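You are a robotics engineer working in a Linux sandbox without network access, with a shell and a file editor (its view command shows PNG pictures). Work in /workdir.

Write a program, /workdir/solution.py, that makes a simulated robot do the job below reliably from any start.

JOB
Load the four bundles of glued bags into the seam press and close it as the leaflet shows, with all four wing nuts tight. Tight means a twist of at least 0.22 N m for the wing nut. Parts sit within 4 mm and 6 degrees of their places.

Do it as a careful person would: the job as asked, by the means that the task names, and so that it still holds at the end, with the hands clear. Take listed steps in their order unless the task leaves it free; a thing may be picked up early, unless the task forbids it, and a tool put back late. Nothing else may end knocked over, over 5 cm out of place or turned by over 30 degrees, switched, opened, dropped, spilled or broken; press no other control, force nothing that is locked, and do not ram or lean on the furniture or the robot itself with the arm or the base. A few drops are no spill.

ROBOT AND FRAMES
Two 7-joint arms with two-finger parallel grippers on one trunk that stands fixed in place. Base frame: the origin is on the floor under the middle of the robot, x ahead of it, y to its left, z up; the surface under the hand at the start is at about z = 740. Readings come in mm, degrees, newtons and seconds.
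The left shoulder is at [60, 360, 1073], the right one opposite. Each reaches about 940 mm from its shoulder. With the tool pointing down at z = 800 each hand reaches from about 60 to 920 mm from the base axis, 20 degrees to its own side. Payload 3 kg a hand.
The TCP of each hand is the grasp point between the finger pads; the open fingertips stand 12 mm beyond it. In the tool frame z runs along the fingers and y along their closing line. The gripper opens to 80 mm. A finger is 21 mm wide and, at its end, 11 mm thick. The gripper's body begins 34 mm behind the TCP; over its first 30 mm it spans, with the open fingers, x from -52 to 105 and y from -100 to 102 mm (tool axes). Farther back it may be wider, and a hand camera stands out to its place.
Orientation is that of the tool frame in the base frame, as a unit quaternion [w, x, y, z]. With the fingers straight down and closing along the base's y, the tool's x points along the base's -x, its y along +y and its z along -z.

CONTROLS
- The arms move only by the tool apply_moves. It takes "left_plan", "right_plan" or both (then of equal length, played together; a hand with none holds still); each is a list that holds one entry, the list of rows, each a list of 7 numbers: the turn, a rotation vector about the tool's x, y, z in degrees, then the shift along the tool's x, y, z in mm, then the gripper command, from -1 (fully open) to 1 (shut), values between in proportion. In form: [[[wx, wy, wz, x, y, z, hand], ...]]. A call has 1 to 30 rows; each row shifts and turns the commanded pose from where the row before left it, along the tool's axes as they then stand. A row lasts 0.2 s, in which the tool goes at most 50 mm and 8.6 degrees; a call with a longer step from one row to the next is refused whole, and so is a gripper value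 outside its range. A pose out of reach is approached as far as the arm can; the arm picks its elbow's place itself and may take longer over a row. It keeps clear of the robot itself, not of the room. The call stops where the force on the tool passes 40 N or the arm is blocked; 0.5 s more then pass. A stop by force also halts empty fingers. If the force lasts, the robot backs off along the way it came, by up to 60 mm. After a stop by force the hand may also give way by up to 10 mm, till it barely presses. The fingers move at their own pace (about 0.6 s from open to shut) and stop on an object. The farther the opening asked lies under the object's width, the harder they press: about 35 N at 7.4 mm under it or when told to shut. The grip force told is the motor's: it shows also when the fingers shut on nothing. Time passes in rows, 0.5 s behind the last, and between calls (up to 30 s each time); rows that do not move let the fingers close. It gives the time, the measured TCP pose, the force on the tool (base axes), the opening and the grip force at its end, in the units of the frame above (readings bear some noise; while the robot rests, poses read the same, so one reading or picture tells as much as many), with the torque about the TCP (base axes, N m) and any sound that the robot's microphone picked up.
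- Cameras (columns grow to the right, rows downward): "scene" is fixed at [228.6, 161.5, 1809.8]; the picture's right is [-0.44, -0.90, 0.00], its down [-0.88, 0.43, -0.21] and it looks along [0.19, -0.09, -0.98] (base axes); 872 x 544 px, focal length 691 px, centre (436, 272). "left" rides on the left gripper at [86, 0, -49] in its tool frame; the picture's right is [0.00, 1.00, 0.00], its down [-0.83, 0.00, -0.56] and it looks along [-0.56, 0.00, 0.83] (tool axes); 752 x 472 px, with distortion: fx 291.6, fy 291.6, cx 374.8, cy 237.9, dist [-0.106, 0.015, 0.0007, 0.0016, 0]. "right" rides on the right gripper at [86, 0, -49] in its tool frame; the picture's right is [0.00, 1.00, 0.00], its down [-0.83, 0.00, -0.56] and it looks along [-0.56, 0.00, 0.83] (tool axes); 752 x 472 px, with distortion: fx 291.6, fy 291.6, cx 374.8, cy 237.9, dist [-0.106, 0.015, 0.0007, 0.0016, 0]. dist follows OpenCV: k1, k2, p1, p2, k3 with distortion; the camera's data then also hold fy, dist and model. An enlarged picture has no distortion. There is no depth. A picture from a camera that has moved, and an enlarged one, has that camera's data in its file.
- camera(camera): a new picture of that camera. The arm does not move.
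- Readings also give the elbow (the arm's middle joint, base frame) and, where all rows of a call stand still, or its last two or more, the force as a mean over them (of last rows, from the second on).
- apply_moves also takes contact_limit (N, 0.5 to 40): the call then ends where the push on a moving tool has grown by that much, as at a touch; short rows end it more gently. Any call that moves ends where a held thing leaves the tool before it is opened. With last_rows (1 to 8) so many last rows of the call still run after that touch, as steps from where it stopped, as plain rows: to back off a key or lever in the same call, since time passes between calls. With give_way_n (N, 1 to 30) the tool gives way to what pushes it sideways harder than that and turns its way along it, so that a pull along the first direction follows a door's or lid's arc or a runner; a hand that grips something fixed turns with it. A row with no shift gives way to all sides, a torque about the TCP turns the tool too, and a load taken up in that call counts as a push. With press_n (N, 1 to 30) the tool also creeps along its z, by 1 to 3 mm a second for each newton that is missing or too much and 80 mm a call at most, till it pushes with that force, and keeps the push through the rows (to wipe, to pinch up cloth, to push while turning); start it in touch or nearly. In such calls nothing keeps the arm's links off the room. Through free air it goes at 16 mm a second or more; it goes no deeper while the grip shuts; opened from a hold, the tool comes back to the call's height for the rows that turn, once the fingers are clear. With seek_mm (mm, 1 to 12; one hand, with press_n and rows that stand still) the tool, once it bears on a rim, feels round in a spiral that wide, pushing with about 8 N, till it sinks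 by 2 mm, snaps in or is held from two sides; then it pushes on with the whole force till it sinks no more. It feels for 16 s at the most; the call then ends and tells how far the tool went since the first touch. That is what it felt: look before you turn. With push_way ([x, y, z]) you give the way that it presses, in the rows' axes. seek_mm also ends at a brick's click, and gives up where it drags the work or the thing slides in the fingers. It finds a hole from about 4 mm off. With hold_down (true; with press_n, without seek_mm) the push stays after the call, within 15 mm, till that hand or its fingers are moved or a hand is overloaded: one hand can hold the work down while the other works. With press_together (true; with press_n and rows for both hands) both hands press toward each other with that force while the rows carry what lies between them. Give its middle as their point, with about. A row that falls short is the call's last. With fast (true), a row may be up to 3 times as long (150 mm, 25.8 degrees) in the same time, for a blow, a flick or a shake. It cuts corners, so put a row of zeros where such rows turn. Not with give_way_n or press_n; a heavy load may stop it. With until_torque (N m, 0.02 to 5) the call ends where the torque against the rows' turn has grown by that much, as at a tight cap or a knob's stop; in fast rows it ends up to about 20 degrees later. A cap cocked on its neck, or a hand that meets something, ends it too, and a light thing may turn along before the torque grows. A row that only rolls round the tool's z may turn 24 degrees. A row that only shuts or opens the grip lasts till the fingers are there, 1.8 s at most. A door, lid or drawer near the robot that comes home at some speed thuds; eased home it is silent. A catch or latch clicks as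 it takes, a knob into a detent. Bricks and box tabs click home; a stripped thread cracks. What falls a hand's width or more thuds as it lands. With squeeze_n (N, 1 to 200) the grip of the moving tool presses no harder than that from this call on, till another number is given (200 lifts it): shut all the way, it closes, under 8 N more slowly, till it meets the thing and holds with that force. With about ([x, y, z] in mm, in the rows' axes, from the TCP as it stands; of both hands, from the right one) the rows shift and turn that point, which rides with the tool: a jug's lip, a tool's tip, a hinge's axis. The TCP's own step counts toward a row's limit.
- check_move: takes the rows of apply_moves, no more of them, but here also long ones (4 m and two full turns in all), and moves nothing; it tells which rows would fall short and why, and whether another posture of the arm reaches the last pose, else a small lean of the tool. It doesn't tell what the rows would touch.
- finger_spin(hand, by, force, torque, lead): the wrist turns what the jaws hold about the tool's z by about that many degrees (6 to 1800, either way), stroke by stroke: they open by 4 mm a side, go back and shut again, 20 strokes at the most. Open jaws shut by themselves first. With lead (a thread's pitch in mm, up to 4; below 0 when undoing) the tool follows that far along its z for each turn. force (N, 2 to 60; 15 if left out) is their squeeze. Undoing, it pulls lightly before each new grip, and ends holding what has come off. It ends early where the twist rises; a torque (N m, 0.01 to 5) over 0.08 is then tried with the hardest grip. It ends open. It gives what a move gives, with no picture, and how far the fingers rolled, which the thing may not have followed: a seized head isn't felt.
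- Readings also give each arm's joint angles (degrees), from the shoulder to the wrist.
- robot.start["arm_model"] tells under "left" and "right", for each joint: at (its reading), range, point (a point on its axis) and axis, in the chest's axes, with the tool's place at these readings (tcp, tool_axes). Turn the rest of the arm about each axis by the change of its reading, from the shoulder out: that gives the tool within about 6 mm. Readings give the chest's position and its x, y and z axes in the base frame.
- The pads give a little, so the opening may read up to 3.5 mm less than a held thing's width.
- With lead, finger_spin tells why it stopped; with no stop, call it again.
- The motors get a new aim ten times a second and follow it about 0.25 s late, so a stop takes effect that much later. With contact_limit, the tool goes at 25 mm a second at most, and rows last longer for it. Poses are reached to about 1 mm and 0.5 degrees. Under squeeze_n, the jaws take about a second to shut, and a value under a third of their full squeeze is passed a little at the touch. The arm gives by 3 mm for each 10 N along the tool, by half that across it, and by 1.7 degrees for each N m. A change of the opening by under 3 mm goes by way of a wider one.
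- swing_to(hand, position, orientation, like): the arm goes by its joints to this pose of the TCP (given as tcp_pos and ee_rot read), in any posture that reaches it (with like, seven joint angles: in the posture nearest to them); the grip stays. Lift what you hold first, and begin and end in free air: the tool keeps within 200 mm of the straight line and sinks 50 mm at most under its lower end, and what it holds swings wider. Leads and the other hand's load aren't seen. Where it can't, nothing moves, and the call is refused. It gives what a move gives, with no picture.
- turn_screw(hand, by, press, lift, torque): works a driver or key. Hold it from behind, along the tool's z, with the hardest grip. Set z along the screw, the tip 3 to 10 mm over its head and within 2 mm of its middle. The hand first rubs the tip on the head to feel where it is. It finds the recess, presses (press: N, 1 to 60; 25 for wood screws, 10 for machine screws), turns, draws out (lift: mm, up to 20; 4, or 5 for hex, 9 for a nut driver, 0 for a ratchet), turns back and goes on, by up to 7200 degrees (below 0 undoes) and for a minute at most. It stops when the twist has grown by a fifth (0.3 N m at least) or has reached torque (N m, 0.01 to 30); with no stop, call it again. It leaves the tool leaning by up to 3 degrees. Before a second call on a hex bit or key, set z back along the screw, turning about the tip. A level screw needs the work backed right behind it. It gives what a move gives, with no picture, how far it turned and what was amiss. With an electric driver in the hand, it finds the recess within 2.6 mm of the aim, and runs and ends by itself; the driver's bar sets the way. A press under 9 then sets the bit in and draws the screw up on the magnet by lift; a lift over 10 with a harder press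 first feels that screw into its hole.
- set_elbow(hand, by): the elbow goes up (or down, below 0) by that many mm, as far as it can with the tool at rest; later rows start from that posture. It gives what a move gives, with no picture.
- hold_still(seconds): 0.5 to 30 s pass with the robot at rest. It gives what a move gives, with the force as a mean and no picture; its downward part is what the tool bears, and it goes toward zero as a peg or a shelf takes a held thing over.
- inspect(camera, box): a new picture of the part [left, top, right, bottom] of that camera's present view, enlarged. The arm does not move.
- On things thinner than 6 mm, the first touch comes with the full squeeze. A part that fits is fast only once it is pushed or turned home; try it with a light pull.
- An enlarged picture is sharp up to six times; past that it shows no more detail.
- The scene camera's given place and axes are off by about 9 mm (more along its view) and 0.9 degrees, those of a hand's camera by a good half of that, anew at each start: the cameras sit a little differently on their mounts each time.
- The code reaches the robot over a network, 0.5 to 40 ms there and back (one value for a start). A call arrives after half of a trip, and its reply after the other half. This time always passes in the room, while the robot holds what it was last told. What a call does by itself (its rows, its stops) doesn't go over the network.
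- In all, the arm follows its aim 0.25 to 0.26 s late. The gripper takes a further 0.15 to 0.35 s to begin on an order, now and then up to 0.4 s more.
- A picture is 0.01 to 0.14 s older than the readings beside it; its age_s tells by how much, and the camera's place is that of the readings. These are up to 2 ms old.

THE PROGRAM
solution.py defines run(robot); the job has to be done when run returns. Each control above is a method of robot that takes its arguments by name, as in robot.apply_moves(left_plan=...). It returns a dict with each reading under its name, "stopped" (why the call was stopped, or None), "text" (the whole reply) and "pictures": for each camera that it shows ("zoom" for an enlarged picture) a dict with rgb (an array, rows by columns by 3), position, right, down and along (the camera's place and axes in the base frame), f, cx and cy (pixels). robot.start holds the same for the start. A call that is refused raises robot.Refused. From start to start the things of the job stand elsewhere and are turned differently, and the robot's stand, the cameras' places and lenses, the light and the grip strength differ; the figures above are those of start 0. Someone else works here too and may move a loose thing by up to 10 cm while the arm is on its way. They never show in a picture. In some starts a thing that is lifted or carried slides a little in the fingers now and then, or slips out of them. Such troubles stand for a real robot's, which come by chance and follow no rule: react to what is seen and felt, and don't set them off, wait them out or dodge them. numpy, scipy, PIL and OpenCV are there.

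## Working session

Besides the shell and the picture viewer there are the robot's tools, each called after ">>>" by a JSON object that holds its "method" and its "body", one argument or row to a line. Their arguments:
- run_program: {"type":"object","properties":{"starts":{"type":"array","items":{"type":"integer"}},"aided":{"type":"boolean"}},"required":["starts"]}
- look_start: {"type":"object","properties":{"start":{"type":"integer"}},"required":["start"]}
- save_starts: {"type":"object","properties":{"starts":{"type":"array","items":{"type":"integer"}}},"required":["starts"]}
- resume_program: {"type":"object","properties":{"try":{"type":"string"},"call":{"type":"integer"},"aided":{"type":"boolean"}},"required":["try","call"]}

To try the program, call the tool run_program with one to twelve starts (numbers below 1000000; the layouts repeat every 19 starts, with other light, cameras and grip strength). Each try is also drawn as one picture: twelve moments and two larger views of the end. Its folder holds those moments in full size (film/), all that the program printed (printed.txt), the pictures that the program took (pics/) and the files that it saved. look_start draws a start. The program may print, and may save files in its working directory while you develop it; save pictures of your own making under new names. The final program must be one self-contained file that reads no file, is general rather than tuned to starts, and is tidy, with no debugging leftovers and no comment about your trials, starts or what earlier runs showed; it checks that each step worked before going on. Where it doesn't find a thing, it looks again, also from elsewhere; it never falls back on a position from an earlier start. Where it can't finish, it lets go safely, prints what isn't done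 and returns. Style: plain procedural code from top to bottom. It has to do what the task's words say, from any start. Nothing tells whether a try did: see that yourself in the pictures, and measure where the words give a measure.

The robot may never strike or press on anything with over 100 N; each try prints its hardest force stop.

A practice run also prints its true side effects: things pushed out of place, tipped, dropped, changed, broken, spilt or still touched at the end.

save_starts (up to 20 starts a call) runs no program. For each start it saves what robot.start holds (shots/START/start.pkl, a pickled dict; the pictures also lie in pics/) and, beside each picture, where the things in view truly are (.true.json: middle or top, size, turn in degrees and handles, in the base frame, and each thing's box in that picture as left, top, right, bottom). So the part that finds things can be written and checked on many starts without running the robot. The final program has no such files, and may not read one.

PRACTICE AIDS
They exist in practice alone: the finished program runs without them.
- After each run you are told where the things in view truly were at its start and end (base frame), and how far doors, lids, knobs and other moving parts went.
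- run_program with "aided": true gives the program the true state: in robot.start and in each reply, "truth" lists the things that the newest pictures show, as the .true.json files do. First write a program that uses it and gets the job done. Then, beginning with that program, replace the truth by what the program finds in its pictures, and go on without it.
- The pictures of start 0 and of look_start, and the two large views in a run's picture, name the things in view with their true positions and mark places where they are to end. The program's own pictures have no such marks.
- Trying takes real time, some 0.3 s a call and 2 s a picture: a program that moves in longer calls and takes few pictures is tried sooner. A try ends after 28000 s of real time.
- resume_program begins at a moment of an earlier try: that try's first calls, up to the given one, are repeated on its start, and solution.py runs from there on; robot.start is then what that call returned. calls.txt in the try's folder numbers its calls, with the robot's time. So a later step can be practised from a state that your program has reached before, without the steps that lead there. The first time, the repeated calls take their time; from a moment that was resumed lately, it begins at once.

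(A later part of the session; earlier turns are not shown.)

>>> {"method": "run_program", "body": {
  "starts": [56,57,58,60,65,66,70,73,74,62]
}}

```text
start 56: the program ran to its end; ended at 1978 s after 983 calls; force stops 0; side effects: none; picture: runs/043_start56/film.png
truly, at the start (base frame, mm): press bed middle [371.0, -27.0, 794.0], turned 103.0 degrees; glued sleeve bundle middle [324.0, -269.0, 749.0], turned -95.0 degrees; glued sleeve bundle middle [421.0, -394.0, 749.0], turned -91.0 degrees; thin middle board middle [370.0, 287.0, 748.0], turned -87.0 degrees; glued sleeve bundle middle [507.0, -276.0, 749.0], turned -93.0 degrees; glued sleeve bundle middle [584.0, -285.0, 749.0], turned -90.0 degrees; green top board middle [554.0, 294.0, 756.0], turned -85.0 degrees; clamp bar middle [517.0, -6.0, 746.0], turned 173.0 degrees; clamp bar middle [574.0, -31.0, 746.0], turned -6.0 degrees; thick washer middle [517.0, 135.0, 744.0], turned -100.0 degrees; thick washer middle [664.0, -72.0, 744.0], turned -73.0 degrees; thick washer middle [567.0, -152.0, 744.0], turned 72.0 degrees; thick washer middle [526.0, -145.0, 744.0], turned 180.0 degrees; wing nut middle [637.0, 99.0, 751.0], turned 142.0 degrees; wing nut middle [371.0, 138.0, 751.0], turned 8.0 degrees; wing nut middle [567.0, 124.0, 751.0], turned -54.0 degrees
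truly, at the end (base frame, mm): press bed middle [365.0, -32.0, 794.0], turned 103.0 degrees; glued sleeve bundle middle [330.0, -41.0, 797.0], turned -77.0 degrees; thin middle board middle [365.0, -33.0, 790.0], turned -77.0 degrees; green top board middle [367.0, -33.0, 822.0], turned -77.0 degrees; clamp bar middle [344.0, 66.0, 824.0], turned 103.0 degrees; clamp bar middle [389.0, -128.0, 824.0], turned -77.0 degrees; thick washer middle [333.0, -141.0, 834.0], turned -102.0 degrees; thick washer middle [398.0, 77.0, 834.0], turned -41.0 degrees; thick washer middle [289.0, 53.0, 834.0], turned 95.0 degrees; thick washer middle [442.0, -117.0, 834.0], turned -159.0 degrees; wing nut middle [398.0, 78.0, 850.0], turned -109.0 degrees; wing nut middle [289.0, 53.0, 850.0], turned -41.0 degrees; wing nut middle [442.0, -117.0, 850.0], turned 131.0 degrees; wing nut middle [333.0, -142.0, 850.0], turned 146.0 degrees
The bundle slipped out of the fingers; looking again.
real 2655 MB 239 cpu 136
The press is loaded and closed, and all four wing nuts are tight.

start 57: the program ran to its end; ended at 1825 s after 895 calls; force stops 0; side effects: none; picture: runs/043_start57/film.png
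truly, at the start (base frame, mm): press bed middle [400.0, 74.0, 794.0], turned -89.0 degrees; glued sleeve bundle middle [327.0, -224.0, 749.0], turned 99.0 degrees; glued sleeve bundle middle [410.0, -185.0, 749.0], turned -90.0 degrees; thin middle board middle [352.0, 367.0, 748.0], turned -91.0 degrees; glued sleeve bundle middle [482.0, -154.0, 749.0], turned -90.0 degrees; glued sleeve bundle middle [576.0, -181.0, 749.0], turned -90.0 degrees; green top board middle [562.0, 428.0, 756.0], turned -98.0 degrees; clamp bar middle [513.0, 90.0, 746.0], turned 0.0 degrees; clamp bar middle [586.0, -10.0, 746.0], turned 21.0 degrees; thick washer middle [655.0, 36.0, 744.0], turned -62.0 degrees; thick washer middle [630.0, 178.0, 744.0], turned -171.0 degrees; thick washer middle [289.0, -89.0, 744.0], turned -67.0 degrees; thick washer middle [662.0, 231.0, 744.0], turned 87.0 degrees; wing nut middle [531.0, 228.0, 751.0], turned 117.0 degrees; wing nut middle [572.0, 157.0, 751.0], turned 147.0 degrees; wing nut middle [269.0, 88.0, 751.0], turned 80.0 degrees
truly, at the end (base frame, mm): press bed middle [398.0, 73.0, 794.0], turned -90.0 degrees; glued sleeve bundle middle [361.0, 75.0, 797.0], turned -90.0 degrees; thin middle board middle [398.0, 75.0, 790.0], turned -90.0 degrees; glued sleeve bundle middle [361.0, 75.0, 773.0], turned -90.0 degrees; green top board middle [399.0, 74.0, 821.0], turned -90.0 degrees; clamp bar middle [399.0, 173.0, 823.0], turned 89.0 degrees; clamp bar middle [398.0, -26.0, 823.0], turned 90.0 degrees; thick washer middle [342.0, -26.0, 834.0], turned -88.0 degrees; thick washer middle [343.0, 174.0, 834.0], turned -179.0 degrees; thick washer middle [453.0, -26.0, 833.0], turned -72.0 degrees; thick washer middle [455.0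, 173.0, 834.0], turned 82.0 degrees; wing nut middle [454.0, -27.0, 849.0], turned 142.0 degrees; wing nut middle [455.0, 173.0, 849.0], turned 71.0 degrees; wing nut middle [342.0, -26.0, 850.0], turned 152.0 degrees; wing nut middle [343.0, 174.0, 850.0], turned 18.0 degrees
real 2608 MB 239 cpu 92
The press is loaded and closed, and all four wing nuts are tight.

start 58: the program ran to its end; ended at 2670 s after 1285 calls; force stops 0; side effects: none; picture: runs/043_start58/film.png
truly, at the start (base frame, mm): press bed middle [396.0, 135.0, 794.0], turned 91.0 degrees; glued sleeve bundle middle [315.0, -221.0, 749.0], turned -95.0 degrees; glued sleeve bundle middle [406.0, -205.0, 749.0], turned -88.0 degrees; thin middle board middle [342.0, 435.0, 748.0], turned -96.0 degrees; glued sleeve bundle middle [495.0, -222.0, 749.0], turned -82.0 degrees; glued sleeve bundle middle [597.0, -249.0, 749.0], turned 98.0 degrees; green top board middle [532.0, 479.0, 756.0], turned -96.0 degrees; clamp bar middle [521.0, 96.0, 746.0], turned 3.0 degrees; clamp bar middle [602.0, -27.0, 746.0], turned 23.0 degrees; thick washer middle [567.0, 150.0, 744.0], turned -84.0 degrees; thick washer middle [656.0, 310.0, 744.0], turned -162.0 degrees; thick washer middle [522.0, -72.0, 744.0], turned -158.0 degrees; thick washer middle [663.0, 203.0, 744.0], turned 26.0 degrees; wing nut middle [603.0, 206.0, 751.0], turned 166.0 degrees; wing nut middle [718.0, -197.0, 751.0], turned 59.0 degrees; wing nut middle [585.0, 105.0, 751.0], turned 2.0 degrees
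truly, at the end (base frame, mm): press bed middle [393.0, 136.0, 794.0], turned 89.0 degrees; thin middle board middle [393.0, 137.0, 790.0], turned -91.0 degrees; green top board middle [394.0, 137.0, 821.0], turned -92.0 degrees; clamp bar middle [392.0, 36.0, 823.0], turned 88.0 degrees; clamp bar middle [397.0, 236.0, 823.0], turned 88.0 degrees; thick washer middle [341.0, 237.0, 834.0], turned -87.0 degrees; thick washer middle [335.0, 38.0, 834.0], turned -166.0 degrees; thick washer middle [447.0, 35.0, 833.0], turned -160.0 degrees; thick washer middle [452.0, 233.0, 834.0], turned 11.0 degrees; wing nut middle [335.0, 37.0, 849.0], turned -179.0 degrees; wing nut middle [340.0, 237.0, 849.0], turned 129.0 degrees; wing nut middle [452.0, 234.0, 850.0], turned 20.0 degrees; wing nut middle [447.0, 34.0, 849.0], turned -93.0 degrees
real 3610 MB 239 cpu 110
The press is loaded and closed, and all four wing nuts are tight.

start 60: the program ran to its end; ended at 1754 s after 890 calls; force stops 0; side effects: none; picture: runs/043_start60/film.png
truly, at the start (base frame, mm): press bed middle [380.0, -28.0, 794.0], turned -88.0 degrees; glued sleeve bundle middle [312.0, -281.0, 749.0], turned 100.0 degrees; glued sleeve bundle middle [409.0, -350.0, 749.0], turned 91.0 degrees; thin middle board middle [357.0, 266.0, 748.0], turned -95.0 degrees; glued sleeve bundle middle [502.0, -273.0, 749.0], turned -97.0 degrees; glued sleeve bundle middle [623.0, -283.0, 749.0], turned -92.0 degrees; green top board middle [540.0, 314.0, 756.0], turned -92.0 degrees; clamp bar middle [500.0, 36.0, 746.0], turned -5.0 degrees; clamp bar middle [562.0, -18.0, 746.0], turned 8.0 degrees; thick washer middle [266.0, -42.0, 744.0], turned 87.0 degrees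; thick washer middle [677.0, 150.0, 744.0], turned 160.0 degrees; thick washer middle [660.0, 85.0, 744.0], turned 136.0 degrees; thick washer middle [614.0, -90.0, 744.0], turned 104.0 degrees; wing nut middle [576.0, 121.0, 751.0], turned -21.0 degrees; wing nut middle [515.0, 152.0, 751.0], turned -46.0 degrees; wing nut middle [585.0, -155.0, 751.0], turned 101.0 degrees
truly, at the end (base frame, mm): press bed middle [376.0, -25.0, 794.0], turned -88.0 degrees; thin middle board middle [377.0, -25.0, 790.0], turned -88.0 degrees; green top board middle [377.0, -26.0, 822.0], turned -88.0 degrees; clamp bar middle [381.0, -126.0, 824.0], turned -88.0 degrees; clamp bar middle [373.0, 74.0, 824.0], turned -88.0 degrees; thick washer middle [316.0, 73.0, 834.0], turned 130.0 degrees; thick washer middle [324.0, -127.0, 834.0], turned 138.0 degrees; thick washer middle [429.0, 76.0, 834.0], turned 137.0 degrees; thick washer middle [436.0, -122.0, 834.0], turned 109.0 degrees; wing nut middle [316.0, 73.0, 850.0], turned 37.0 degrees; wing nut middle [324.0, -127.0, 850.0], turned 85.0 degrees; wing nut middle [436.0, -123.0, 850.0], turned -25.0 degrees; wing nut middle [428.0, 77.0, 850.0], turned 79.0 degrees
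The wing nut is not where it was seen; looking again.
real 2386 MB 240 cpu 79
The press is loaded and closed, and all four wing nuts are tight.

start 65: the program ran to its end; ended at 2720 s after 1323 calls; force stops 0; side effects: none; picture: runs/043_start65/film.png
truly, at the start (base frame, mm): press bed middle [397.0, -9.0, 794.0], turned -88.0 degrees; glued sleeve bundle middle [316.0, -251.0, 749.0], turned -97.0 degrees; glued sleeve bundle middle [414.0, -244.0, 749.0], turned -93.0 degrees; thin middle board middle [357.0, 277.0, 748.0], turned -84.0 degrees; glued sleeve bundle middle [529.0, -288.0, 749.0], turned -85.0 degrees; glued sleeve bundle middle [681.0, -360.0, 749.0], turned -100.0 degrees; green top board middle [546.0, 288.0, 756.0], turned -91.0 degrees; clamp bar middle [513.0, -10.0, 746.0], turned 0.0 degrees; clamp bar middle [278.0, -67.0, 746.0], turned -1.0 degrees; thick washer middle [641.0, 120.0, 744.0], turned -133.0 degrees; thick washer middle [276.0, 98.0, 744.0], turned -30.0 degrees; thick washer middle [669.0, 16.0, 744.0], turned 123.0 degrees; thick washer middle [567.0, -127.0, 744.0], turned 73.0 degrees; wing nut middle [664.0, 275.0, 751.0], turned 17.0 degrees; wing nut middle [618.0, -39.0, 751.0], turned -102.0 degrees; wing nut middle [582.0, 82.0, 751.0], turned 33.0 degrees
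truly, at the end (base frame, mm): press bed middle [395.0, -9.0, 794.0], turned -90.0 degrees; thin middle board middle [396.0, -9.0, 790.0], turned -90.0 degrees; green top board middle [395.0, -8.0, 822.0], turned -89.0 degrees; clamp bar middle [396.0, -108.0, 824.0], turned -89.0 degrees; clamp bar middle [396.0, 91.0, 824.0], turned -89.0 degrees; thick washer middle [451.0, 92.0, 834.0], turned -138.0 degrees; thick washer middle [452.0, -108.0, 834.0], turned -69.0 degrees; thick washer middle [340.0, -108.0, 835.0], turned 130.0 degrees; thick washer middle [339.0, 91.0, 835.0], turned 65.0 degrees; wing nut middle [451.0, 91.0, 849.0], turned -33.0 degrees; wing nut middle [452.0, -109.0, 849.0], turned -173.0 degrees; wing nut middle [339.0, -109.0, 850.0], turned -30.0 degrees; wing nut middle [339.0, 91.0, 850.0], turned 61.0 degrees
The clamp bar is not where it was seen; looking again.
The wing nut is not seen on its stud; looking again.
The wing nut is not where it was seen; looking again.
real 3680 MB 239 cpu 140
The press is loaded and closed, and all four wing nuts are tight.

start 66: the program ran to its end; ended at 1790 s after 909 calls; force stops 0; side effects: none; picture: runs/043_start66/film.png
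truly, at the start (base frame, mm): press bed middle [383.0, 12.0, 794.0], turned 83.0 degrees; glued sleeve bundle middle [307.0, -375.0, 749.0], turned -69.0 degrees; glued sleeve bundle middle [410.0, -285.0, 749.0], turned -90.0 degrees; thin middle board middle [360.0, 327.0, 748.0], turned -97.0 degrees; glued sleeve bundle middle [521.0, -317.0, 749.0], turned -92.0 degrees; glued sleeve bundle middle [635.0, -343.0, 749.0], turned 105.0 degrees; green top board middle [638.0, 348.0, 756.0], turned 175.0 degrees; clamp bar middle [515.0, -57.0, 746.0], turned 0.0 degrees; clamp bar middle [581.0, -5.0, 746.0], turned 10.0 degrees; thick washer middle [610.0, -215.0, 744.0], turned -39.0 degrees; thick washer middle [501.0, 206.0, 744.0], turned 166.0 degrees; thick washer middle [310.0, -243.0, 744.0], turned 145.0 degrees; thick washer middle [487.0, -198.0, 744.0], turned 130.0 degrees; wing nut middle [600.0, 136.0, 751.0], turned 145.0 degrees; wing nut middle [654.0, 7.0, 751.0], turned -17.0 degrees; wing nut middle [575.0, -169.0, 751.0], turned -165.0 degrees
truly, at the end (base frame, mm): press bed middle [381.0, 7.0, 794.0], turned 80.0 degrees; thin middle board middle [381.0, 7.0, 790.0], turned -100.0 degrees; green top board middle [382.0, 7.0, 822.0], turned 80.0 degrees; clamp bar middle [365.0, -90.0, 824.0], turned 80.0 degrees; clamp bar middle [398.0, 106.0, 824.0], turned 80.0 degrees; thick washer middle [344.0, 115.0, 834.0], turned -34.0 degrees; thick washer middle [453.0, 96.0, 834.0], turned 149.0 degrees; thick washer middle [419.0, -100.0, 834.0], turned 145.0 degrees; thick washer middle [309.0, -81.0, 834.0], turned 135.0 degrees; wing nut middle [343.0, 115.0, 850.0], turned 33.0 degrees; wing nut middle [309.0, -82.0, 850.0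], turned -96.0 degrees; wing nut middle [419.0, -101.0, 850.0], turned -162.0 degrees; wing nut middle [454.0, 96.0, 850.0], turned 76.0 degrees
The bundle met something on its way; looking again.
The bundle is out of reach for this grip; looking again.
The wing nut slipped out of the fingers; looking again.
real 2468 MB 239 cpu 94
The press is loaded and closed, and all four wing nuts are tight.

start 70: the program ran to its end; ended at 526 s after 431 calls; force stops 0; side effects: none; picture: runs/043_start70/film.png
truly, at the start (base frame, mm): press bed middle [356.0, -50.0, 794.0], turned -90.0 degrees; glued sleeve bundle middle [321.0, -297.0, 749.0], turned -91.0 degrees; glued sleeve bundle middle [429.0, -283.0, 749.0], turned -94.0 degrees; thin middle board middle [357.0, 309.0, 748.0], turned -88.0 degrees; glued sleeve bundle middle [507.0, -266.0, 749.0], turned 90.0 degrees; glued sleeve bundle middle [706.0, -327.0, 749.0], turned 148.0 degrees; green top board middle [546.0, 354.0, 756.0], turned -85.0 degrees; clamp bar middle [477.0, 15.0, 746.0], turned -6.0 degrees; clamp bar middle [548.0, 44.0, 746.0], turned 12.0 degrees; thick washer middle [326.0, 127.0, 744.0], turned 74.0 degrees; thick washer middle [495.0, 177.0, 744.0], turned -67.0 degrees; thick washer middle [536.0, -85.0, 744.0], turned -176.0 degrees; thick washer middle [562.0, -301.0, 744.0], turned 93.0 degrees; wing nut middle [648.0, 74.0, 751.0], turned -119.0 degrees; wing nut middle [414.0, 138.0, 751.0], turned 66.0 degrees; wing nut middle [552.0, -148.0, 751.0], turned -61.0 degrees
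truly, at the end (base frame, mm): press bed middle [356.0, -50.0, 794.0], turned -90.0 degrees; glued sleeve bundle middle [429.0, -283.0, 749.0], turned -94.0 degrees; thin middle board middle [355.0, -50.0, 790.0], turned -90.0 degrees; glued sleeve bundle middle [494.0, -320.0, 749.0], turned 88.0 degrees; green top board middle [546.0, 354.0, 756.0], turned -85.0 degrees; clamp bar middle [621.0, -181.0, 746.0], turned -51.0 degrees; clamp bar middle [548.0, 44.0, 746.0], turned 12.0 degrees; thick washer middle [320.0, 141.0, 744.0], turned 72.0 degrees; thick washer middle [495.0, 177.0, 744.0], turned -67.0 degrees; thick washer middle [536.0, -85.0, 744.0], turned -176.0 degrees; thick washer middle [562.0, -301.0, 744.0], turned 93.0 degrees; wing nut middle [634.0, 78.0, 751.0], turned -164.0 degrees; wing nut middle [414.0, 138.0, 751.0], turned 66.0 degrees; wing nut middle [552.0, -148.0, 751.0], turned -61.0 degrees; wing nut middle [609.0, -97.0, 751.0], turned -134.0 degrees
The bundle is not where it was seen; looking again.
real 775 MB 238 cpu 121
Not done: 2 x bundle to put in, 1 x top board to put in, 2 x clamp bar to put in, 4 x washer to put in, 4 x wing nut to put in, 4 x wing nut to tighten.

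start 73: the program ran to its end; ended at 1863 s after 939 calls; force stops 0; side effects: none; picture: runs/043_start73/film.png
truly, at the start (base frame, mm): press bed middle [375.0, 17.0, 794.0], turned -92.0 degrees; glued sleeve bundle middle [332.0, -309.0, 749.0], turned 93.0 degrees; glued sleeve bundle middle [438.0, -315.0, 749.0], turned -91.0 degrees; thin middle board middle [369.0, 315.0, 748.0], turned -88.0 degrees; glued sleeve bundle middle [514.0, -361.0, 749.0], turned 92.0 degrees; glued sleeve bundle middle [661.0, -381.0, 749.0], turned -142.0 degrees; green top board middle [569.0, 312.0, 756.0], turned -84.0 degrees; clamp bar middle [493.0, 75.0, 746.0], turned 179.0 degrees; clamp bar middle [564.0, 39.0, 746.0], turned -3.0 degrees; thick washer middle [621.0, 109.0, 744.0], turned -11.0 degrees; thick washer middle [655.0, 64.0, 744.0], turned -173.0 degrees; thick washer middle [429.0, -152.0, 744.0], turned -100.0 degrees; thick washer middle [506.0, -88.0, 744.0], turned 47.0 degrees; wing nut middle [601.0, 161.0, 751.0], turned -4.0 degrees; wing nut middle [584.0, -115.0, 751.0], turned -48.0 degrees; wing nut middle [523.0, -220.0, 751.0], turned 28.0 degrees
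truly, at the end (base frame, mm): press bed middle [374.0, 15.0, 794.0], turned -92.0 degrees; thin middle board middle [375.0, 15.0, 790.0], turned -91.0 degrees; green top board middle [375.0, 15.0, 821.0], turned -91.0 degrees; clamp bar middle [371.0, -83.0, 823.0], turned -92.0 degrees; clamp bar middle [377.0, 115.0, 823.0], turned 89.0 degrees; thick washer middle [321.0, 117.0, 834.0], turned -7.0 degrees; thick washer middle [316.0, -82.0, 834.0], turned 169.0 degrees; thick washer middle [428.0, -86.0, 834.0], turned -100.0 degrees; thick washer middle [433.0, 114.0, 834.0], turned 37.0 degrees; wing nut middle [427.0, -86.0, 849.0], turned -35.0 degrees; wing nut middle [315.0, -83.0, 849.0], turned -8.0 degrees; wing nut middle [321.0, 117.0, 850.0], turned 129.0 degrees; wing nut middle [433.0, 114.0, 849.0], turned 168.0 degrees
The middle board is not where it was seen; looking again.
real 2650 MB 240 cpu 102
The press is loaded and closed, and all four wing nuts are tight.

start 74: the program ran to its end; ended at 1518 s after 682 calls; force stops 0; side effects: none; picture: runs/043_start74/film.png
truly, at the start (base frame, mm): press bed middle [299.0, -2.0, 794.0], turned -90.0 degrees; glued sleeve bundle middle [258.0, -321.0, 749.0], turned -94.0 degrees; glued sleeve bundle middle [344.0, -336.0, 749.0], turned -86.0 degrees; thin middle board middle [316.0, 286.0, 748.0], turned -91.0 degrees; glued sleeve bundle middle [435.0, -248.0, 749.0], turned -94.0 degrees; glued sleeve bundle middle [531.0, -290.0, 749.0], turned -98.0 degrees; green top board middle [495.0, 283.0, 756.0], turned -90.0 degrees; clamp bar middle [464.0, -42.0, 746.0], turned 1.0 degrees; clamp bar middle [411.0, -25.0, 746.0], turned 1.0 degrees; thick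 washer middle [549.0, 66.0, 744.0], turned 55.0 degrees; thick washer middle [434.0, 115.0, 744.0], turned -129.0 degrees; thick washer middle [570.0, -405.0, 744.0], turned 170.0 degrees; thick washer middle [627.0, -228.0, 744.0], turned 152.0 degrees; wing nut middle [538.0, 17.0, 751.0], turned 13.0 degrees; wing nut middle [569.0, 121.0, 751.0], turned 21.0 degrees; wing nut middle [539.0, -44.0, 751.0], turned -62.0 degrees
truly, at the end (base frame, mm): press bed middle [299.0, -2.0, 794.0], turned -90.0 degrees; thin middle board middle [299.0, -2.0, 790.0], turned -90.0 degrees; green top board middle [299.0, -1.0, 822.0], turned -90.0 degrees; clamp bar middle [502.0, -98.0, 752.0], turned 37.0 degrees; clamp bar middle [440.0, -164.0, 746.0], turned 1.0 degrees; thick washer middle [549.0, 66.0, 744.0], turned 55.0 degrees; thick washer middle [440.0, 119.0, 744.0], turned -129.0 degrees; thick washer middle [570.0, -405.0, 744.0], turned 170.0 degrees; thick washer middle [627.0, -228.0, 744.0], turned 152.0 degrees; wing nut middle [538.0, 17.0, 751.0], turned 13.0 degrees; wing nut middle [569.0, 121.0, 751.0], turned 21.0 degrees; wing nut middle [539.0, -44.0, 751.0], turned -62.0 degrees; wing nut middle [340.0, -201.0, 751.0], turned -7.0 degrees; press leaflet middle [714.0, 83.0, 873.0], turned -93.0 degrees
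The clamp bar slipped out of the fingers; looking again.
The middle board slipped out of the fingers; looking again.
The middle board is out of reach for this grip; looking again.
The bundle slipped out of the fingers; looking again.
The bundle slipped out of the fingers; looking again.
The clamp bar slipped out of the fingers; looking again.
The clamp bar slipped out of the fingers; looking again.
The clamp bar is not where it was seen; looking again.
The clamp bar is not where it was seen; looking again.
ABORT
real 1980 MB 239 cpu 677
Not done: 2 x clamp bar to put in, 4 x washer to put in, 4 x wing nut to put in, 4 x wing nut to tighten.

start 62: the program ran to its end; ended at 1854 s after 941 calls; force stops 0; side effects: none; picture: runs/043_start62/film.png
truly, at the start (base frame, mm): press bed middle [330.0, 4.0, 794.0], turned -89.0 degrees; glued sleeve bundle middle [286.0, -386.0, 749.0], turned -90.0 degrees; glued sleeve bundle middle [363.0, -311.0, 749.0], turned -88.0 degrees; thin middle board middle [300.0, 285.0, 748.0], turned -87.0 degrees; glued sleeve bundle middle [453.0, -281.0, 749.0], turned -88.0 degrees; glued sleeve bundle middle [529.0, -282.0, 749.0], turned -91.0 degrees; green top board middle [493.0, 295.0, 756.0], turned -92.0 degrees; clamp bar middle [495.0, 62.0, 746.0], turned 25.0 degrees; clamp bar middle [530.0, -131.0, 746.0], turned -77.0 degrees; thick washer middle [217.0, 17.0, 744.0], turned 13.0 degrees; thick washer middle [489.0, -41.0, 744.0], turned -96.0 degrees; thick washer middle [670.0, -288.0, 744.0], turned 137.0 degrees; thick washer middle [593.0, -302.0, 744.0], turned -75.0 degrees; wing nut middle [568.0, 15.0, 751.0], turned -109.0 degrees; wing nut middle [586.0, 111.0, 751.0],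 turned 52.0 degrees; wing nut middle [605.0, 268.0, 751.0], turned -81.0 degrees
truly, at the end (base frame, mm): press bed middle [331.0, 5.0, 794.0], turned -90.0 degrees; thin middle board middle [332.0, 5.0, 790.0], turned -89.0 degrees; green top board middle [331.0, 6.0, 822.0], turned -89.0 degrees; clamp bar middle [332.0, -95.0, 824.0], turned 91.0 degrees; clamp bar middle [330.0, 104.0, 824.0], turned -90.0 degrees; thick washer middle [386.0, 106.0, 834.0], turned -6.0 degrees; thick washer middle [276.0, -95.0, 834.0], turned -96.0 degrees; thick washer middle [275.0, 105.0, 834.0], turned 142.0 degrees; thick washer middle [387.0, -93.0, 834.0], turned -80.0 degrees; wing nut middle [274.0, 105.0, 850.0], turned 2.0 degrees; wing nut middle [387.0, -94.0, 850.0], turned 59.0 degrees; wing nut middle [275.0, -95.0, 850.0], turned -38.0 degrees; wing nut middle [386.0, 106.0, 850.0], turned -62.0 degrees
The middle board does not go onto the studs; looking again.
real 2498 MB 239 cpu 92
The press is loaded and closed, and all four wing nuts are tight.
```

```bash
cd /workdir/dev; cat pr.sh; grep -v "^\S* \S*     \(fit\|spot\|cal\|press\)" ../runs/043_start70/log.txt | cut -c1-190 | head -120
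```

```text
cat /workdir/runs/$1*/log.txt | grep -v "stopped in row.*touch'" | sed 's/apply_moves//; s/; the commanded pose is now.*//; s/stopped in row \([0-9]*\) (.* hand):/r\1/; s/the [a-z]* tool went since the first touch//; s/it sank and bears again, or is held from two sides/sank/; s/the torque grew by the amount asked/torque/; s/  */ /g' | cut -c1-${2:-140}
[23 31s] mount left [  0.19   0.89   2.18  -0.5    0.53   0.13 356.45 -50.54 738.62  89.8 ] 0.89
[40 58s] mount right [ -2.44   1.27  11.58   0.21  -0.    -0.32 355.61 -50.52 739.69  89.76] 0.73
[73 68s]   survey left {'bundle': 4, 'wing nut': 1, 'washer': 1} 1
[90 89s]   survey right {} 2
[90 89s] STEP 0
[90 89s] SHIFT to [640.    80.   757.23] 24.0 part lean 0.0
[90 89s] FETCH wing nut left [647.01  73.5  739.78] rel [ 0.    0.   17.23] -68.21 24.0 open 23.25 cost 6.21
[97 108s]   gap 5.85
[101 118s]   opening 14.8 [ 0.4  -0.5  -0.5  -0.02  0.03  0.01]
[105 132s]     * apply_moves ['stopped in row 8 (left hand): touch']
[106 133s]     * apply_moves ['stopped in row 4 (left hand): touch']
[106 133s]   left 5.0
[109 137s] SHIFT to [320. 140. 754.] 0.0 part lean 0.0
[109 137s] FETCH washer left [323.75 126.51 739.03] rel [ 0.  0. 14.] -0.5 0.0 open 32.0 cost 0.0
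[115 148s]   gap 10.0
[119 159s]   opening 19.8 [-0.4  -0.1  -0.9   0.03  0.    0.01]
[122 167s]     * apply_moves ['stopped in row 9 (left hand): touch']
[123 168s]     * apply_moves ['stopped in row 3 (left hand): touch']
[123 168s]   left 1.2
[126 172s] FETCH bundle right [ 505.35 -267.38  740.39] rel [-38.   0.  24.] 37.84 0.0 open 65 cost 0.61
[133 185s]   gap 10.62
The bundle is not where it was seen; looking again.
[149 203s]   survey left {} 0
[154 212s]   survey right {} 0
[154 212s] FETCH bundle right [ 705.73 -326.36  740.85] rel [-38.   0.  24.] 102.2 0.0 open 65 cost 1.83
[160 227s]   gap 15.34
[164 237s]   opening 54.0 [ 0.    0.2   0.5  -0.03  0.02  0.  ]
[168 247s]     in hand [ 0.28 -0.14 -0.01 -0.04  0.31 -0.11] 0.99
[170 252s]     * apply_moves ['stopped in row 10 (right hand): touch']
[171 253s]     * apply_moves ['stopped in row 3 (right hand): touch']
[171 253s]   left 3.62
[176 259s] STEP 1
[176 259s] SHIFT to [ 585.09 -208.39  759.5 ] 0.0 part lean 0.0
[176 259s] FETCH clamp bar left [476.63  13.96 738.26] rel [-45.    0.   19.5] -7.39 0.0 open 27.5 cost 11.94
[183 270s]   gap 3.5
[187 281s]   opening 23.3 [-1.    0.7   5.    0.17  0.06  0.1 ]
[190 291s]     * apply_moves ['stopped in row 8 (left hand): touch']
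[191 292s]     * apply_moves ['stopped in row 4 (left hand): touch']
[191 292s]   left 6.2
[194 297s] FETCH bundle left [ 320.64 -296.42  740.28] rel [38. -0. 24.] 20.77 0.0 open 59.29 cost 5.51
[201 307s]   gap 5.43
[205 318s]   opening 54.2 [ 0.4   0.2  -0.3  -0.02 -0.01  0.02]
[209 326s]     in hand [ 0.02 -0.26  0.39  0.03 -0.04  0.19] 0.96
[211 330s]     * apply_moves ['stopped in row 11 (left hand): touch']
[212 332s]     * apply_moves ['stopped in row 3 (left hand): touch']
[212 332s]   left 4.66
[217 337s] STEP 2
[217 337s] FETCH middle board right [353.95 309.65 738.34] rel [ 0.   0.  19.5] -19.42 0.0 open 26 cost 0.47
[224 350s]   gap 31.0
[228 360s]   opening 15.6 [-0.9  -0.4  -0.7   0.11  0.07  0.02]
[232 368s]     in hand [ 0.5  -0.05  0.2   0.15  0.52  0.07] 0.89
[236 374s]   hop [0. 0.] False -7.8 [-0.2  -1.   -1.7   0.05  0.   -0.01]
[237 379s]     * apply_moves ['stopped in row 22 (right hand): touch']
[238 380s]     * apply_moves ['stopped in row 4 (right hand): touch']
[238 380s]   left 4.09
[243 386s] STEP 3
[254 397s]   survey left {} 0
[260 404s]   survey right {} 0
[268 408s]   survey left {} 0
[273 413s]   survey right {} 0
[281 416s]   survey left {} 0
[287 421s]   survey right {} 0
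[294 425s]   survey left {} 0
[299 429s]   survey right {} 0
[306 434s]   survey left {} 0
[311 438s]   survey right {} 0
[318 442s]   survey left {} 0
[324 446s]   survey right {} 0
[331 450s]   survey left {} 0
[336 455s]   survey right {} 0
[343 459s]   survey left {} 0
[348 463s]   survey right {} 0
[355 467s]   survey left {} 0
[360 472s]   survey right {} 0
[367 475s]   survey left {} 0
[373 480s]   survey right {} 0
[380 484s]   survey left {} 0
[385 488s]   survey right {} 0
[395 492s]   survey left {} 0
[400 497s]   survey right {} 0
[408 501s]   survey left {} 0
[413 506s]   survey right {} 0
[421 510s]   survey left {} 0
[427 515s]   survey right {} 0
real 775 MB 238 cpu 121
Not done: 2 x bundle to put in, 1 x top board to put in, 2 x clamp bar to put in, 4 x washer to put in, 4 x wing nut to put in, 4 x wing nut to tighten.
```

View /workdir/runs/043_start70/film.png

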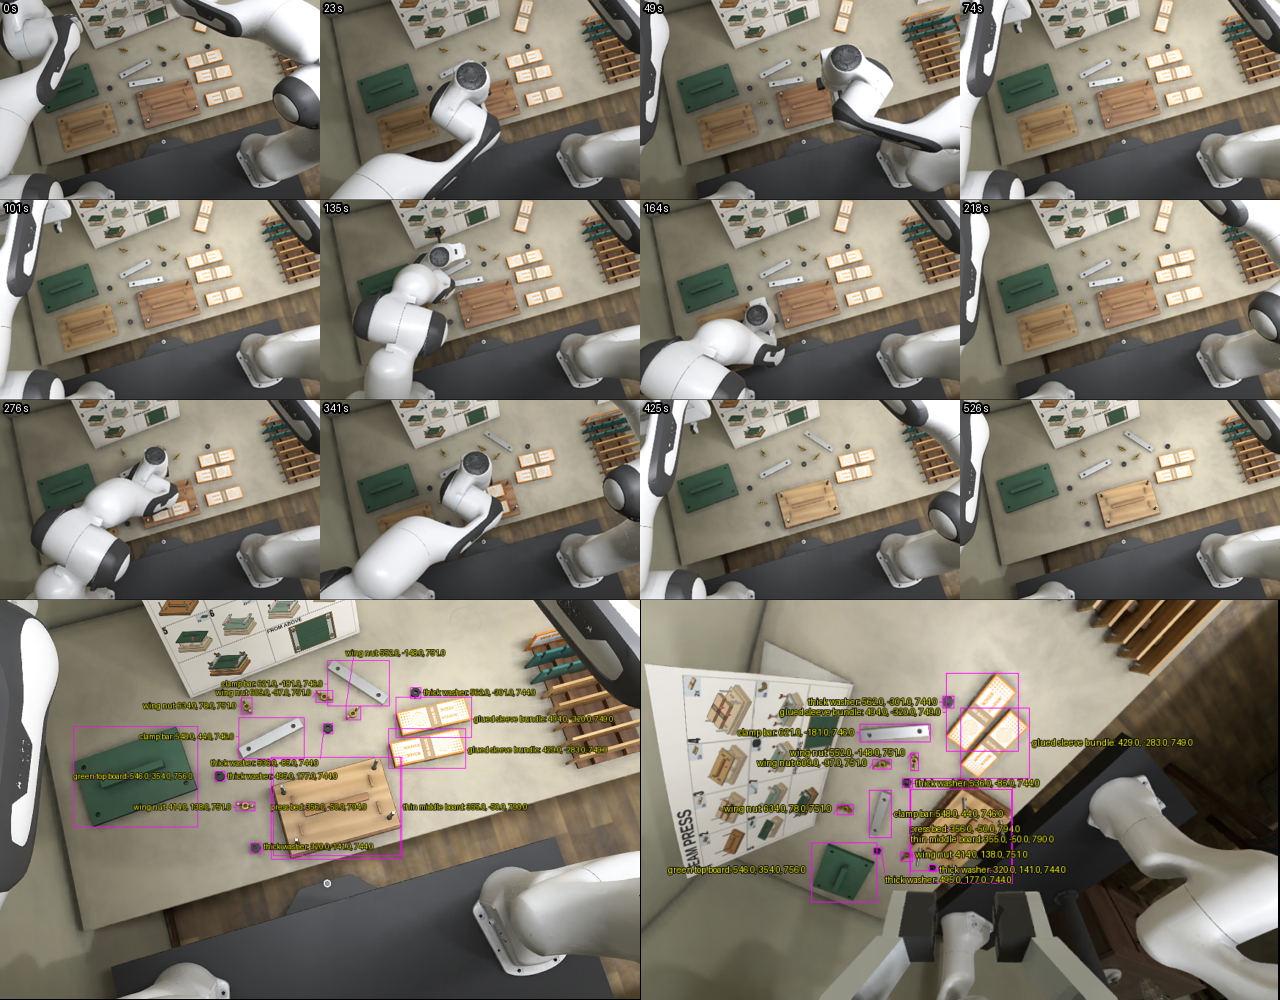

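```bash
cd /workdir/dev; bash pr.sh 043_start74 170 | grep -v "^\S* \S* \(fit\|spot\|cal\|press\|left\|gap\)" | head -150
```

```text
[12 19s] ! left elbow [ 28.7 427.9 1392.8] [ 63.6 -27.7 0.2 153.3 0. 54.5 43.9]
[23 33s] mount left [ 0.03 7.46 6.29 -0.09 -0.39 0.23 299.65 -1.69 740.6 89.64] 0.88
[40 61s] mount right [ -0.68 2.63 5.79 -0.26 0.14 0.24 298.85 -1.54 740.75 89.55] 0.56
[70 72s] survey left {'bundle': 4, 'wing nut': 1, 'washer': 2} 1
[87 93s] survey right {} 1
[87 93s] STEP 0
[87 93s] SHIFT to [502.56 -83.51 754.5 ] 0.0 part lean 0.0
[87 93s] FETCH clamp bar right [462.96 -41.94 739.1 ] rel [24. 0. 14.5] 6.23 0.0 open 33.0 cost 0.15
[97 123s] opening 23.1 [-0.1 -0.1 1.3 -0.25 0.07 -0.05]
[104 138s] SHIFT to [440. 120. 754.] 0.0 part lean 0.0
[104 138s] FETCH washer right [432.66 116.29 740.37] rel [ 0. 0. 14.] -59.97 0.0 open 31.66 cost 0.11
[114 160s] opening 20.1 [ 0.8 -0.6 -0.5 -0.01 -0.04 0. ]
[121 174s] SHIFT to [ 340. -200. 764.23] 24.0 part lean 0.0
[121 174s] FETCH wing nut left [ 284.78 -164.62 740.26] rel [ 0. 0. 24.23] 15.24 24.0 open 52 cost 2.88
[124 184s] ! swing refused left [ 560.1 339.6 1230.3] [ 279.2 -213.11 954.12]
[133 204s] opening 40.9 [ 0.5 0.5 -0.2 0. 0. 0. ]
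[141 221s] FETCH bundle left [ 433.9 -247.34 741.46] rel [38. -0. 24.] 7.92 0.0 open 65 cost 0.63
[150 241s] opening 54.3 [ 0.5 0.3 -1. 0.01 0.01 0.01]
[154 250s] in hand [ 1.08 -0.05 -3.01 -0.02 -3.54 -0.04] 0.9
[162 262s] STEP 1
[162 262s] SHIFT to [ 440.18 -172. 759.5 ] 0.0 part lean 0.0
[162 262s] FETCH clamp bar left [412.29 -24.75 738.93] rel [-12. 0. 19.5] 4.24 0.0 open 27.5 cost 11.04
[173 283s] opening 23.4 [-1.2 0. 0.4 -0.1 -0.02 -0.01]
[174 285s] * ['r8 the held thing left the tool
The clamp bar slipped out of the fingers; looking again.
[187 293s] survey left {} 0
[194 302s] survey right {} 0
[194 302s] SHIFT to [ 440.56 -171.99 759.5 ] 0.0 part lean 0.0
[194 302s] FETCH clamp bar right [409.94 -24.35 738.14] rel [-12. 0. 19.5] 4.95 0.0 open 27.26 cost 11.82
[204 327s] opening 23.2 [-0.9 -0.8 2.6 -0.05 0.12 0.04]
[211 341s] FETCH bundle left [ 257.55 -321.82 740.43] rel [38. -0. 24.] 23.99 0.0 open 65 cost 0.63
[214 349s] ! swing refused left [ 559.5 339.6 1229.8] [ 260.03 -283.9 964.43]
[222 369s] opening 54.2 [ 0.8 0.7 0.4 0.02 0. -0.01]
[226 377s] in hand [-0.05 0.04 -0.19 -0. -0.15 -0.2 ] 0.98
[234 389s] STEP 2
[234 389s] FETCH middle board right [315.4 284.89 738.64] rel [ 0. 0. 19.5] -24.03 0.0 open 26 cost 0.01
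[245 413s] opening 15.5 [ 0.5 0.7 1.2 -0.11 0.06 -0.01]
[246 416s] * ['r10 the held thing left the tool
The middle board slipped out of the fingers; looking again.
[258 429s] survey left {} 0
[263 438s] survey right {} 0
[263 438s] FETCH middle board right [312.79 285.8 740.6 ] rel [15. 0. 19.5] -24.78 0.0 open 26 cost 0.31
[268 450s] * ['r4 the arm was blocked (arm near the other arm)
The middle board is out of reach for this grip; looking again.
[279 462s] survey left {} 0
[284 470s] survey right {} 0
[284 470s] FETCH middle board right [313.5 284.33 739.74] rel [-15. 0. 19.5] -23.56 0.0 open 26 cost 0.6
[294 493s] opening 15.6 [-0.9 0.2 0.2 0.2 -0.01 0.11]
[298 499s] in hand [ 0.39 -0.06 0.63 -0.1 -0.34 0.06] 0.89
[302 506s] hop [0. 0.] False -6.9 [ 0.2 0.1 -2.2 -0.04 0. -0.01]
[309 518s] STEP 3
[309 518s] FETCH bundle right [ 530.77 -291.05 740.6 ] rel [-8. 0. 24.] 29.4 0.0 open 65 cost 0.07
[320 538s] opening 54.4 [ 0.8 -0.2 0.2 0.02 -0.02 0.03]
[321 540s] * ['r9 the held thing left the tool
The bundle slipped out of the fingers; looking again.
[337 552s] survey left {} 0
[342 562s] survey right {} 0
[342 562s] FETCH bundle right [ 529.97 -293.28 740.65] rel [-20. 0. 24.] 31.53 0.0 open 65 cost 0.37
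[352 585s] opening 54.4 [-0.9 0. 0.2 0.03 0.01 0.01]
[353 588s] * ['r10 the held thing left the tool
The bundle slipped out of the fingers; looking again.
[369 601s] survey left {} 0
[376 610s] survey right {} 0
[376 610s] FETCH bundle right [ 530.35 -311.62 739.25] rel [-20. 0. 24.] 25.36 0.0 open 65 cost 0.43
[386 634s] opening 54.4 [ 0.9 -0.9 0.7 -0.02 0.03 0.02]
[390 643s] in hand [ 0.46 0.11 0.02 -0.06 -0.11 0.02] 0.94
[398 655s] STEP 4
[398 655s] FETCH bundle left [ 344.77 -337.15 740.48] rel [38. -0. 24.] 25.68 0.0 open 65 cost 0.64
[409 677s] opening 54.4 [ 0. -1. 1.4 -0.17 0.05 0. ]
[413 686s] in hand [-0.13 0.01 -0.29 -0.02 -0.1 -0.2 ] 0.99
[421 697s] STEP 5
[421 697s] FETCH top board left [495.77 281.26 739.29] rel [ 0. 0. 26.5] -34.91 0.0 open 26 cost 0.01
[432 716s] opening 16.2 [-0.1 0.6 -0.2 0.23 0. 0.01]
[436 724s] in hand [-0.17 -0.18 -0.21 -0.02 -0.15 -0.03] 0.94
[440 730s] hop [0. 0.] False -7.2 [ 0.3 0.1 -2.4 0. -0.02 0.02]
[447 740s] STEP 6
[447 740s] FETCH clamp bar right [521.32 -99.17 739.38] rel [24. 0. 14.5] 59.14 0.0 open 32.15 cost 1.12
[458 760s] opening 23.3 [-1.2 -0.1 0.3 0. 0.01 0.02]
[459 763s] * ['r10 the held thing left the tool
The clamp bar slipped out of the fingers; looking again.
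[475 776s] survey left {'clamp bar': 1} 0
[487 844s] survey right {'clamp bar': 1} 0
[501 909s] survey left {'clamp bar': 1} 0
[518 966s] survey right {'clamp bar': 1} 0
[530 1035s] survey left {'clamp bar': 1} 2
[545 1096s] survey right {'clamp bar': 1} 2
[545 1096s] FETCH clamp bar left [ 440.3 -159.31 740.02] rel [-60. 0. 14.5] 14.1 0.0 open 28.75 cost 7.92
[555 1158s] opening 23.6 [ 0.2 0. -0.3 0.08 0.03 0. ]
[556 1160s] * ['r9 the held thing left the tool
The clamp bar slipped out of the fingers; looking again.
[577 1168s] survey left {'clamp bar': 1} 6
[595 1236s] survey right {'clamp bar': 1} 6
[604 1294s] survey left {} 6
[604 1294s] FETCH clamp bar left [ 442.23 -155.08 757.07] rel [-24. 0. 14.5] 10.5 0.0 open 33.21 cost 1.27
The clamp bar is not where it was seen; looking again.
[621 1312s] survey left {} 0
[633 1319s] survey right {'clamp bar': 1} 0
[648 1378s] survey left {'clamp bar': 1} 1
[665 1439s] survey right {'clamp bar': 1} 1
[672 1502s] survey left {} 1
[672 1502s] FETCH clamp bar right [ 445.83 -152.95 755.83] rel [-33. 0. 14.5] 20.84 0.0 open 34 cost 1.87
The clamp bar is not where it was seen; looking again.
ABORT
real 1980 MB 239 cpu 677
Not done: 2 x clamp bar to put in, 4 x washer to put in, 4 x wing nut to put in, 4 x wing nut to tighten.
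```

View /workdir/runs/043_start74/film.png

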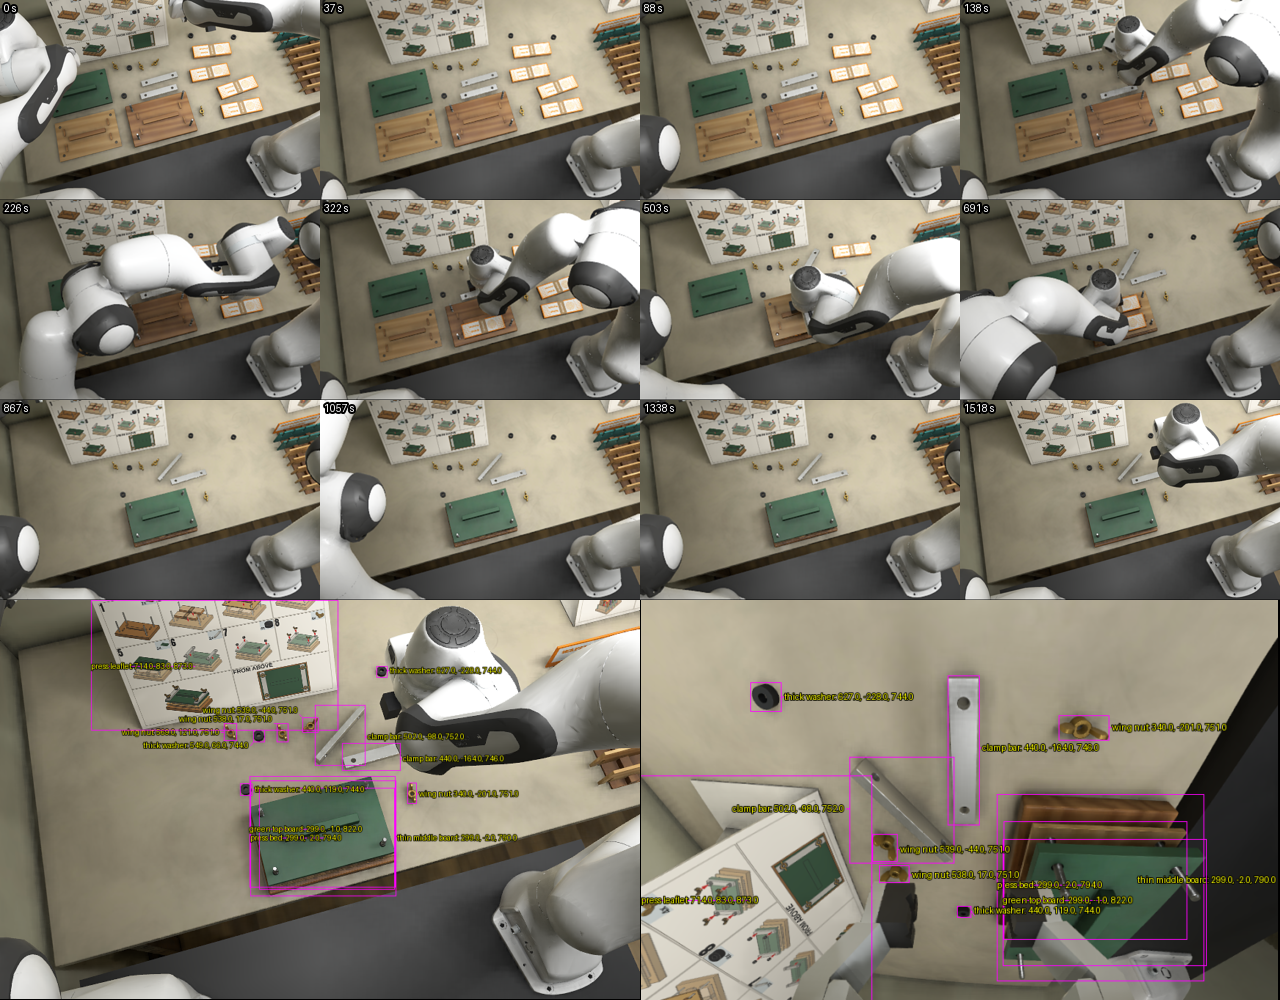

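```bash
cd /workdir/dev; for s in 56 57 58 60 62 65 66 73; do echo == $s; bash pr.sh 043_start$s 170 | grep -B4 "looking again" | grep -v "^--" | cut -c1-170; bash pr.sh 043_start$s 170 | grep "refused\|leant\|blocked\|elbow\|near the" ; done
```

```text
== 56
[212 357s] gap 13.0
[214 362s] fit left bundle [ 0.47 -0.08 -0.15 0. -0.02 -0.12] 0.95
[216 368s] opening 54.3 [ 0.2 0.2 0.2 0.03 0.04 -0.03]
[217 370s] * ['r9 the held thing left the tool
The bundle slipped out of the fingers; looking again.
== 57
== 58
[11 17s] ! left elbow [ -41.9 433.1 1375.2] [ 36.3 -37.2 0.9 159.6 0.8 57.5 16.6]
== 60
[626 1167s] FETCH wing nut right [ 670.74 -168.24 740.3 ] rel [ 0. 0. 14.] -54.7 0.0 open 26.6 cost 1.87
[634 1179s] fit right wing nut [-1.37 -0.53 0.77 0.05 -0.03 1.43] 0.94
[634 1179s] gap 10.44
[636 1184s] fit right wing nut [ 0.5 0.7 -0.16 -0. 0. -0.02] 0.06
The wing nut is not where it was seen; looking again.
== 62
[208 322s] hop [-1.6 -2.77] True 1.5 [ 0.7 0.8 -0.7 0.06 -0.03 0.02]
[210 324s] hop [-0. -3.2] True 0.2 [ 0.5 0.2 -1.6 0.01 -0.04 -0.02]
[212 327s] hop [ 1.6 -2.77] True 0.2 [-0.7 1.1 -0.6 0.1 0.07 -0.01]
[214 329s] hop [ 2.77 -1.6 ] True 0.4 [-0.3 0.3 -0.9 0.09 -0.04 -0.01]
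The middle board does not go onto the studs; looking again.
[10 16s] ! left elbow [ 29.9 413.6 1394.3] [ 58. -25.7 0.3 151. 0.1 54.7 38.2]
[290 461s] ! swing refused left [ 560.3 339.6 1229.9] [ 285.94 -310.46 964.37]
[306 497s] ! swing refused left [ 296.9 -321.3 951.6] [ 298.78 -328.7 964. ]
== 65
[83 101s] press left [ 0.29 0.02 -1.06 -0.09 -0.06 0.25] 0.96
[83 101s] fit left clamp bar [ 0.29 0.5 -0.74 0. -0. -0.14] 0.99
[83 101s] gap 3.5
[85 106s] fit left clamp bar [-0.51 -2.82 0.03 0. -0. -0.86] 0.12
The clamp bar is not where it was seen; looking again.
[736 1428s] TIGHTEN left [ 339.38 -109.78 845.73] 49.55
[743 1441s] press left [ 0.1 -1.15 -0.27 0.01 -0.01 -0.16] 0.9
[744 1441s] fit left wing nut [ 0.14 -0.1 -0.01 0.02 -0.01 1.42] 0.61
[744 1441s] fit left wing nut [ 2.01 0.27 0.38 0. 0.01 -1.26] 0.59
The wing nut is not seen on its stud; looking again.
[826 1615s] press left [-0.3 0.34 -0.66 -0.02 -0. -0.23] 0.88
[827 1615s] fit left wing nut [-0.01 -0.03 0.02 0.02 -0. 3.88] 0.6
[827 1615s] fit left wing nut [1.93 0.15 0.32 0.01 0.02 2.82] 0.62
[830 1622s] fit left wing nut [ 0.03 0.57 0.19 -0. -0. 0.15] 0.61
The wing nut is not where it was seen; looking again.
[192 304s] ! swing refused left [ 560. 340.2 1231. ] [ 274.24 -197.6 939.02]
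== 66
[197 313s] gap 35.0
[199 318s] fit left bundle [-0.11 -0.85 -0.46 0. -0. -0.03] 1.0
[201 323s] opening 53.9 [-0.3 0.4 0.1 -0.03 -0.02 0.03]
[202 325s] * ['r7 the arm was blocked (arm near the other arm)
The bundle met something on its way; looking again.
[223 352s] survey right {} 0
[223 352s] FETCH bundle left [ 306.41 -375.33 739.72] rel [38. -0. 24.] 47.35 0.0 open 65 cost 1.57
[225 359s] ! swing refused left [ 559. 259.6 1229.7] [ 292.94 -339.79 963.72]
[228 367s] * ['r3 the arm was blocked (arm near the other arm)
The bundle is out of reach for this grip; looking again.
[658 1227s] fit right wing nut [-1.43 -1.01 0.36 -0. -0. 0.11] 0.93
[660 1232s] opening 14.7 [ 0.9 0.3 -0.1 0.01 0.04 -0.02]
[662 1234s] in hand [ 0.33 -0.01 0.9 -0.47 -1.43 -0.95] 0.96
[663 1238s] * ['heard: thud', 'r15 the held thing left the tool
The wing nut slipped out of the fingers; looking again.
[193 303s] ! swing refused left [ 560.2 339.2 1230.6] [ 288. -326.88 963.13]
[202 325s] * ['r7 the arm was blocked (arm near the other arm)
[203 326s] * ['r3 the arm was blocked (arm near the other arm)
[225 359s] ! swing refused left [ 559. 259.6 1229.7] [ 292.94 -339.79 963.72]
[228 367s] * ['r3 the arm was blocked (arm near the other arm)
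[244 387s] ! swing refused left [ 559.6 259.7 1230. ] [ 298.51 -357.75 963.98]
== 73
[209 328s] FETCH middle board right [368.74 316.18 738.56] rel [ 0. 0. 19.5] -18.83 0.0 open 26 cost 0.96
[216 338s] fit right middle board [-0.27 0.63 1.25 0.01 0.05 -0.26] 0.95
[216 338s] gap 31.55
[218 344s] fit right middle board [-0.04 -4.03 -0.56 -0.02 0. -0.65] 0.4
The middle board is not where it was seen; looking again.
```

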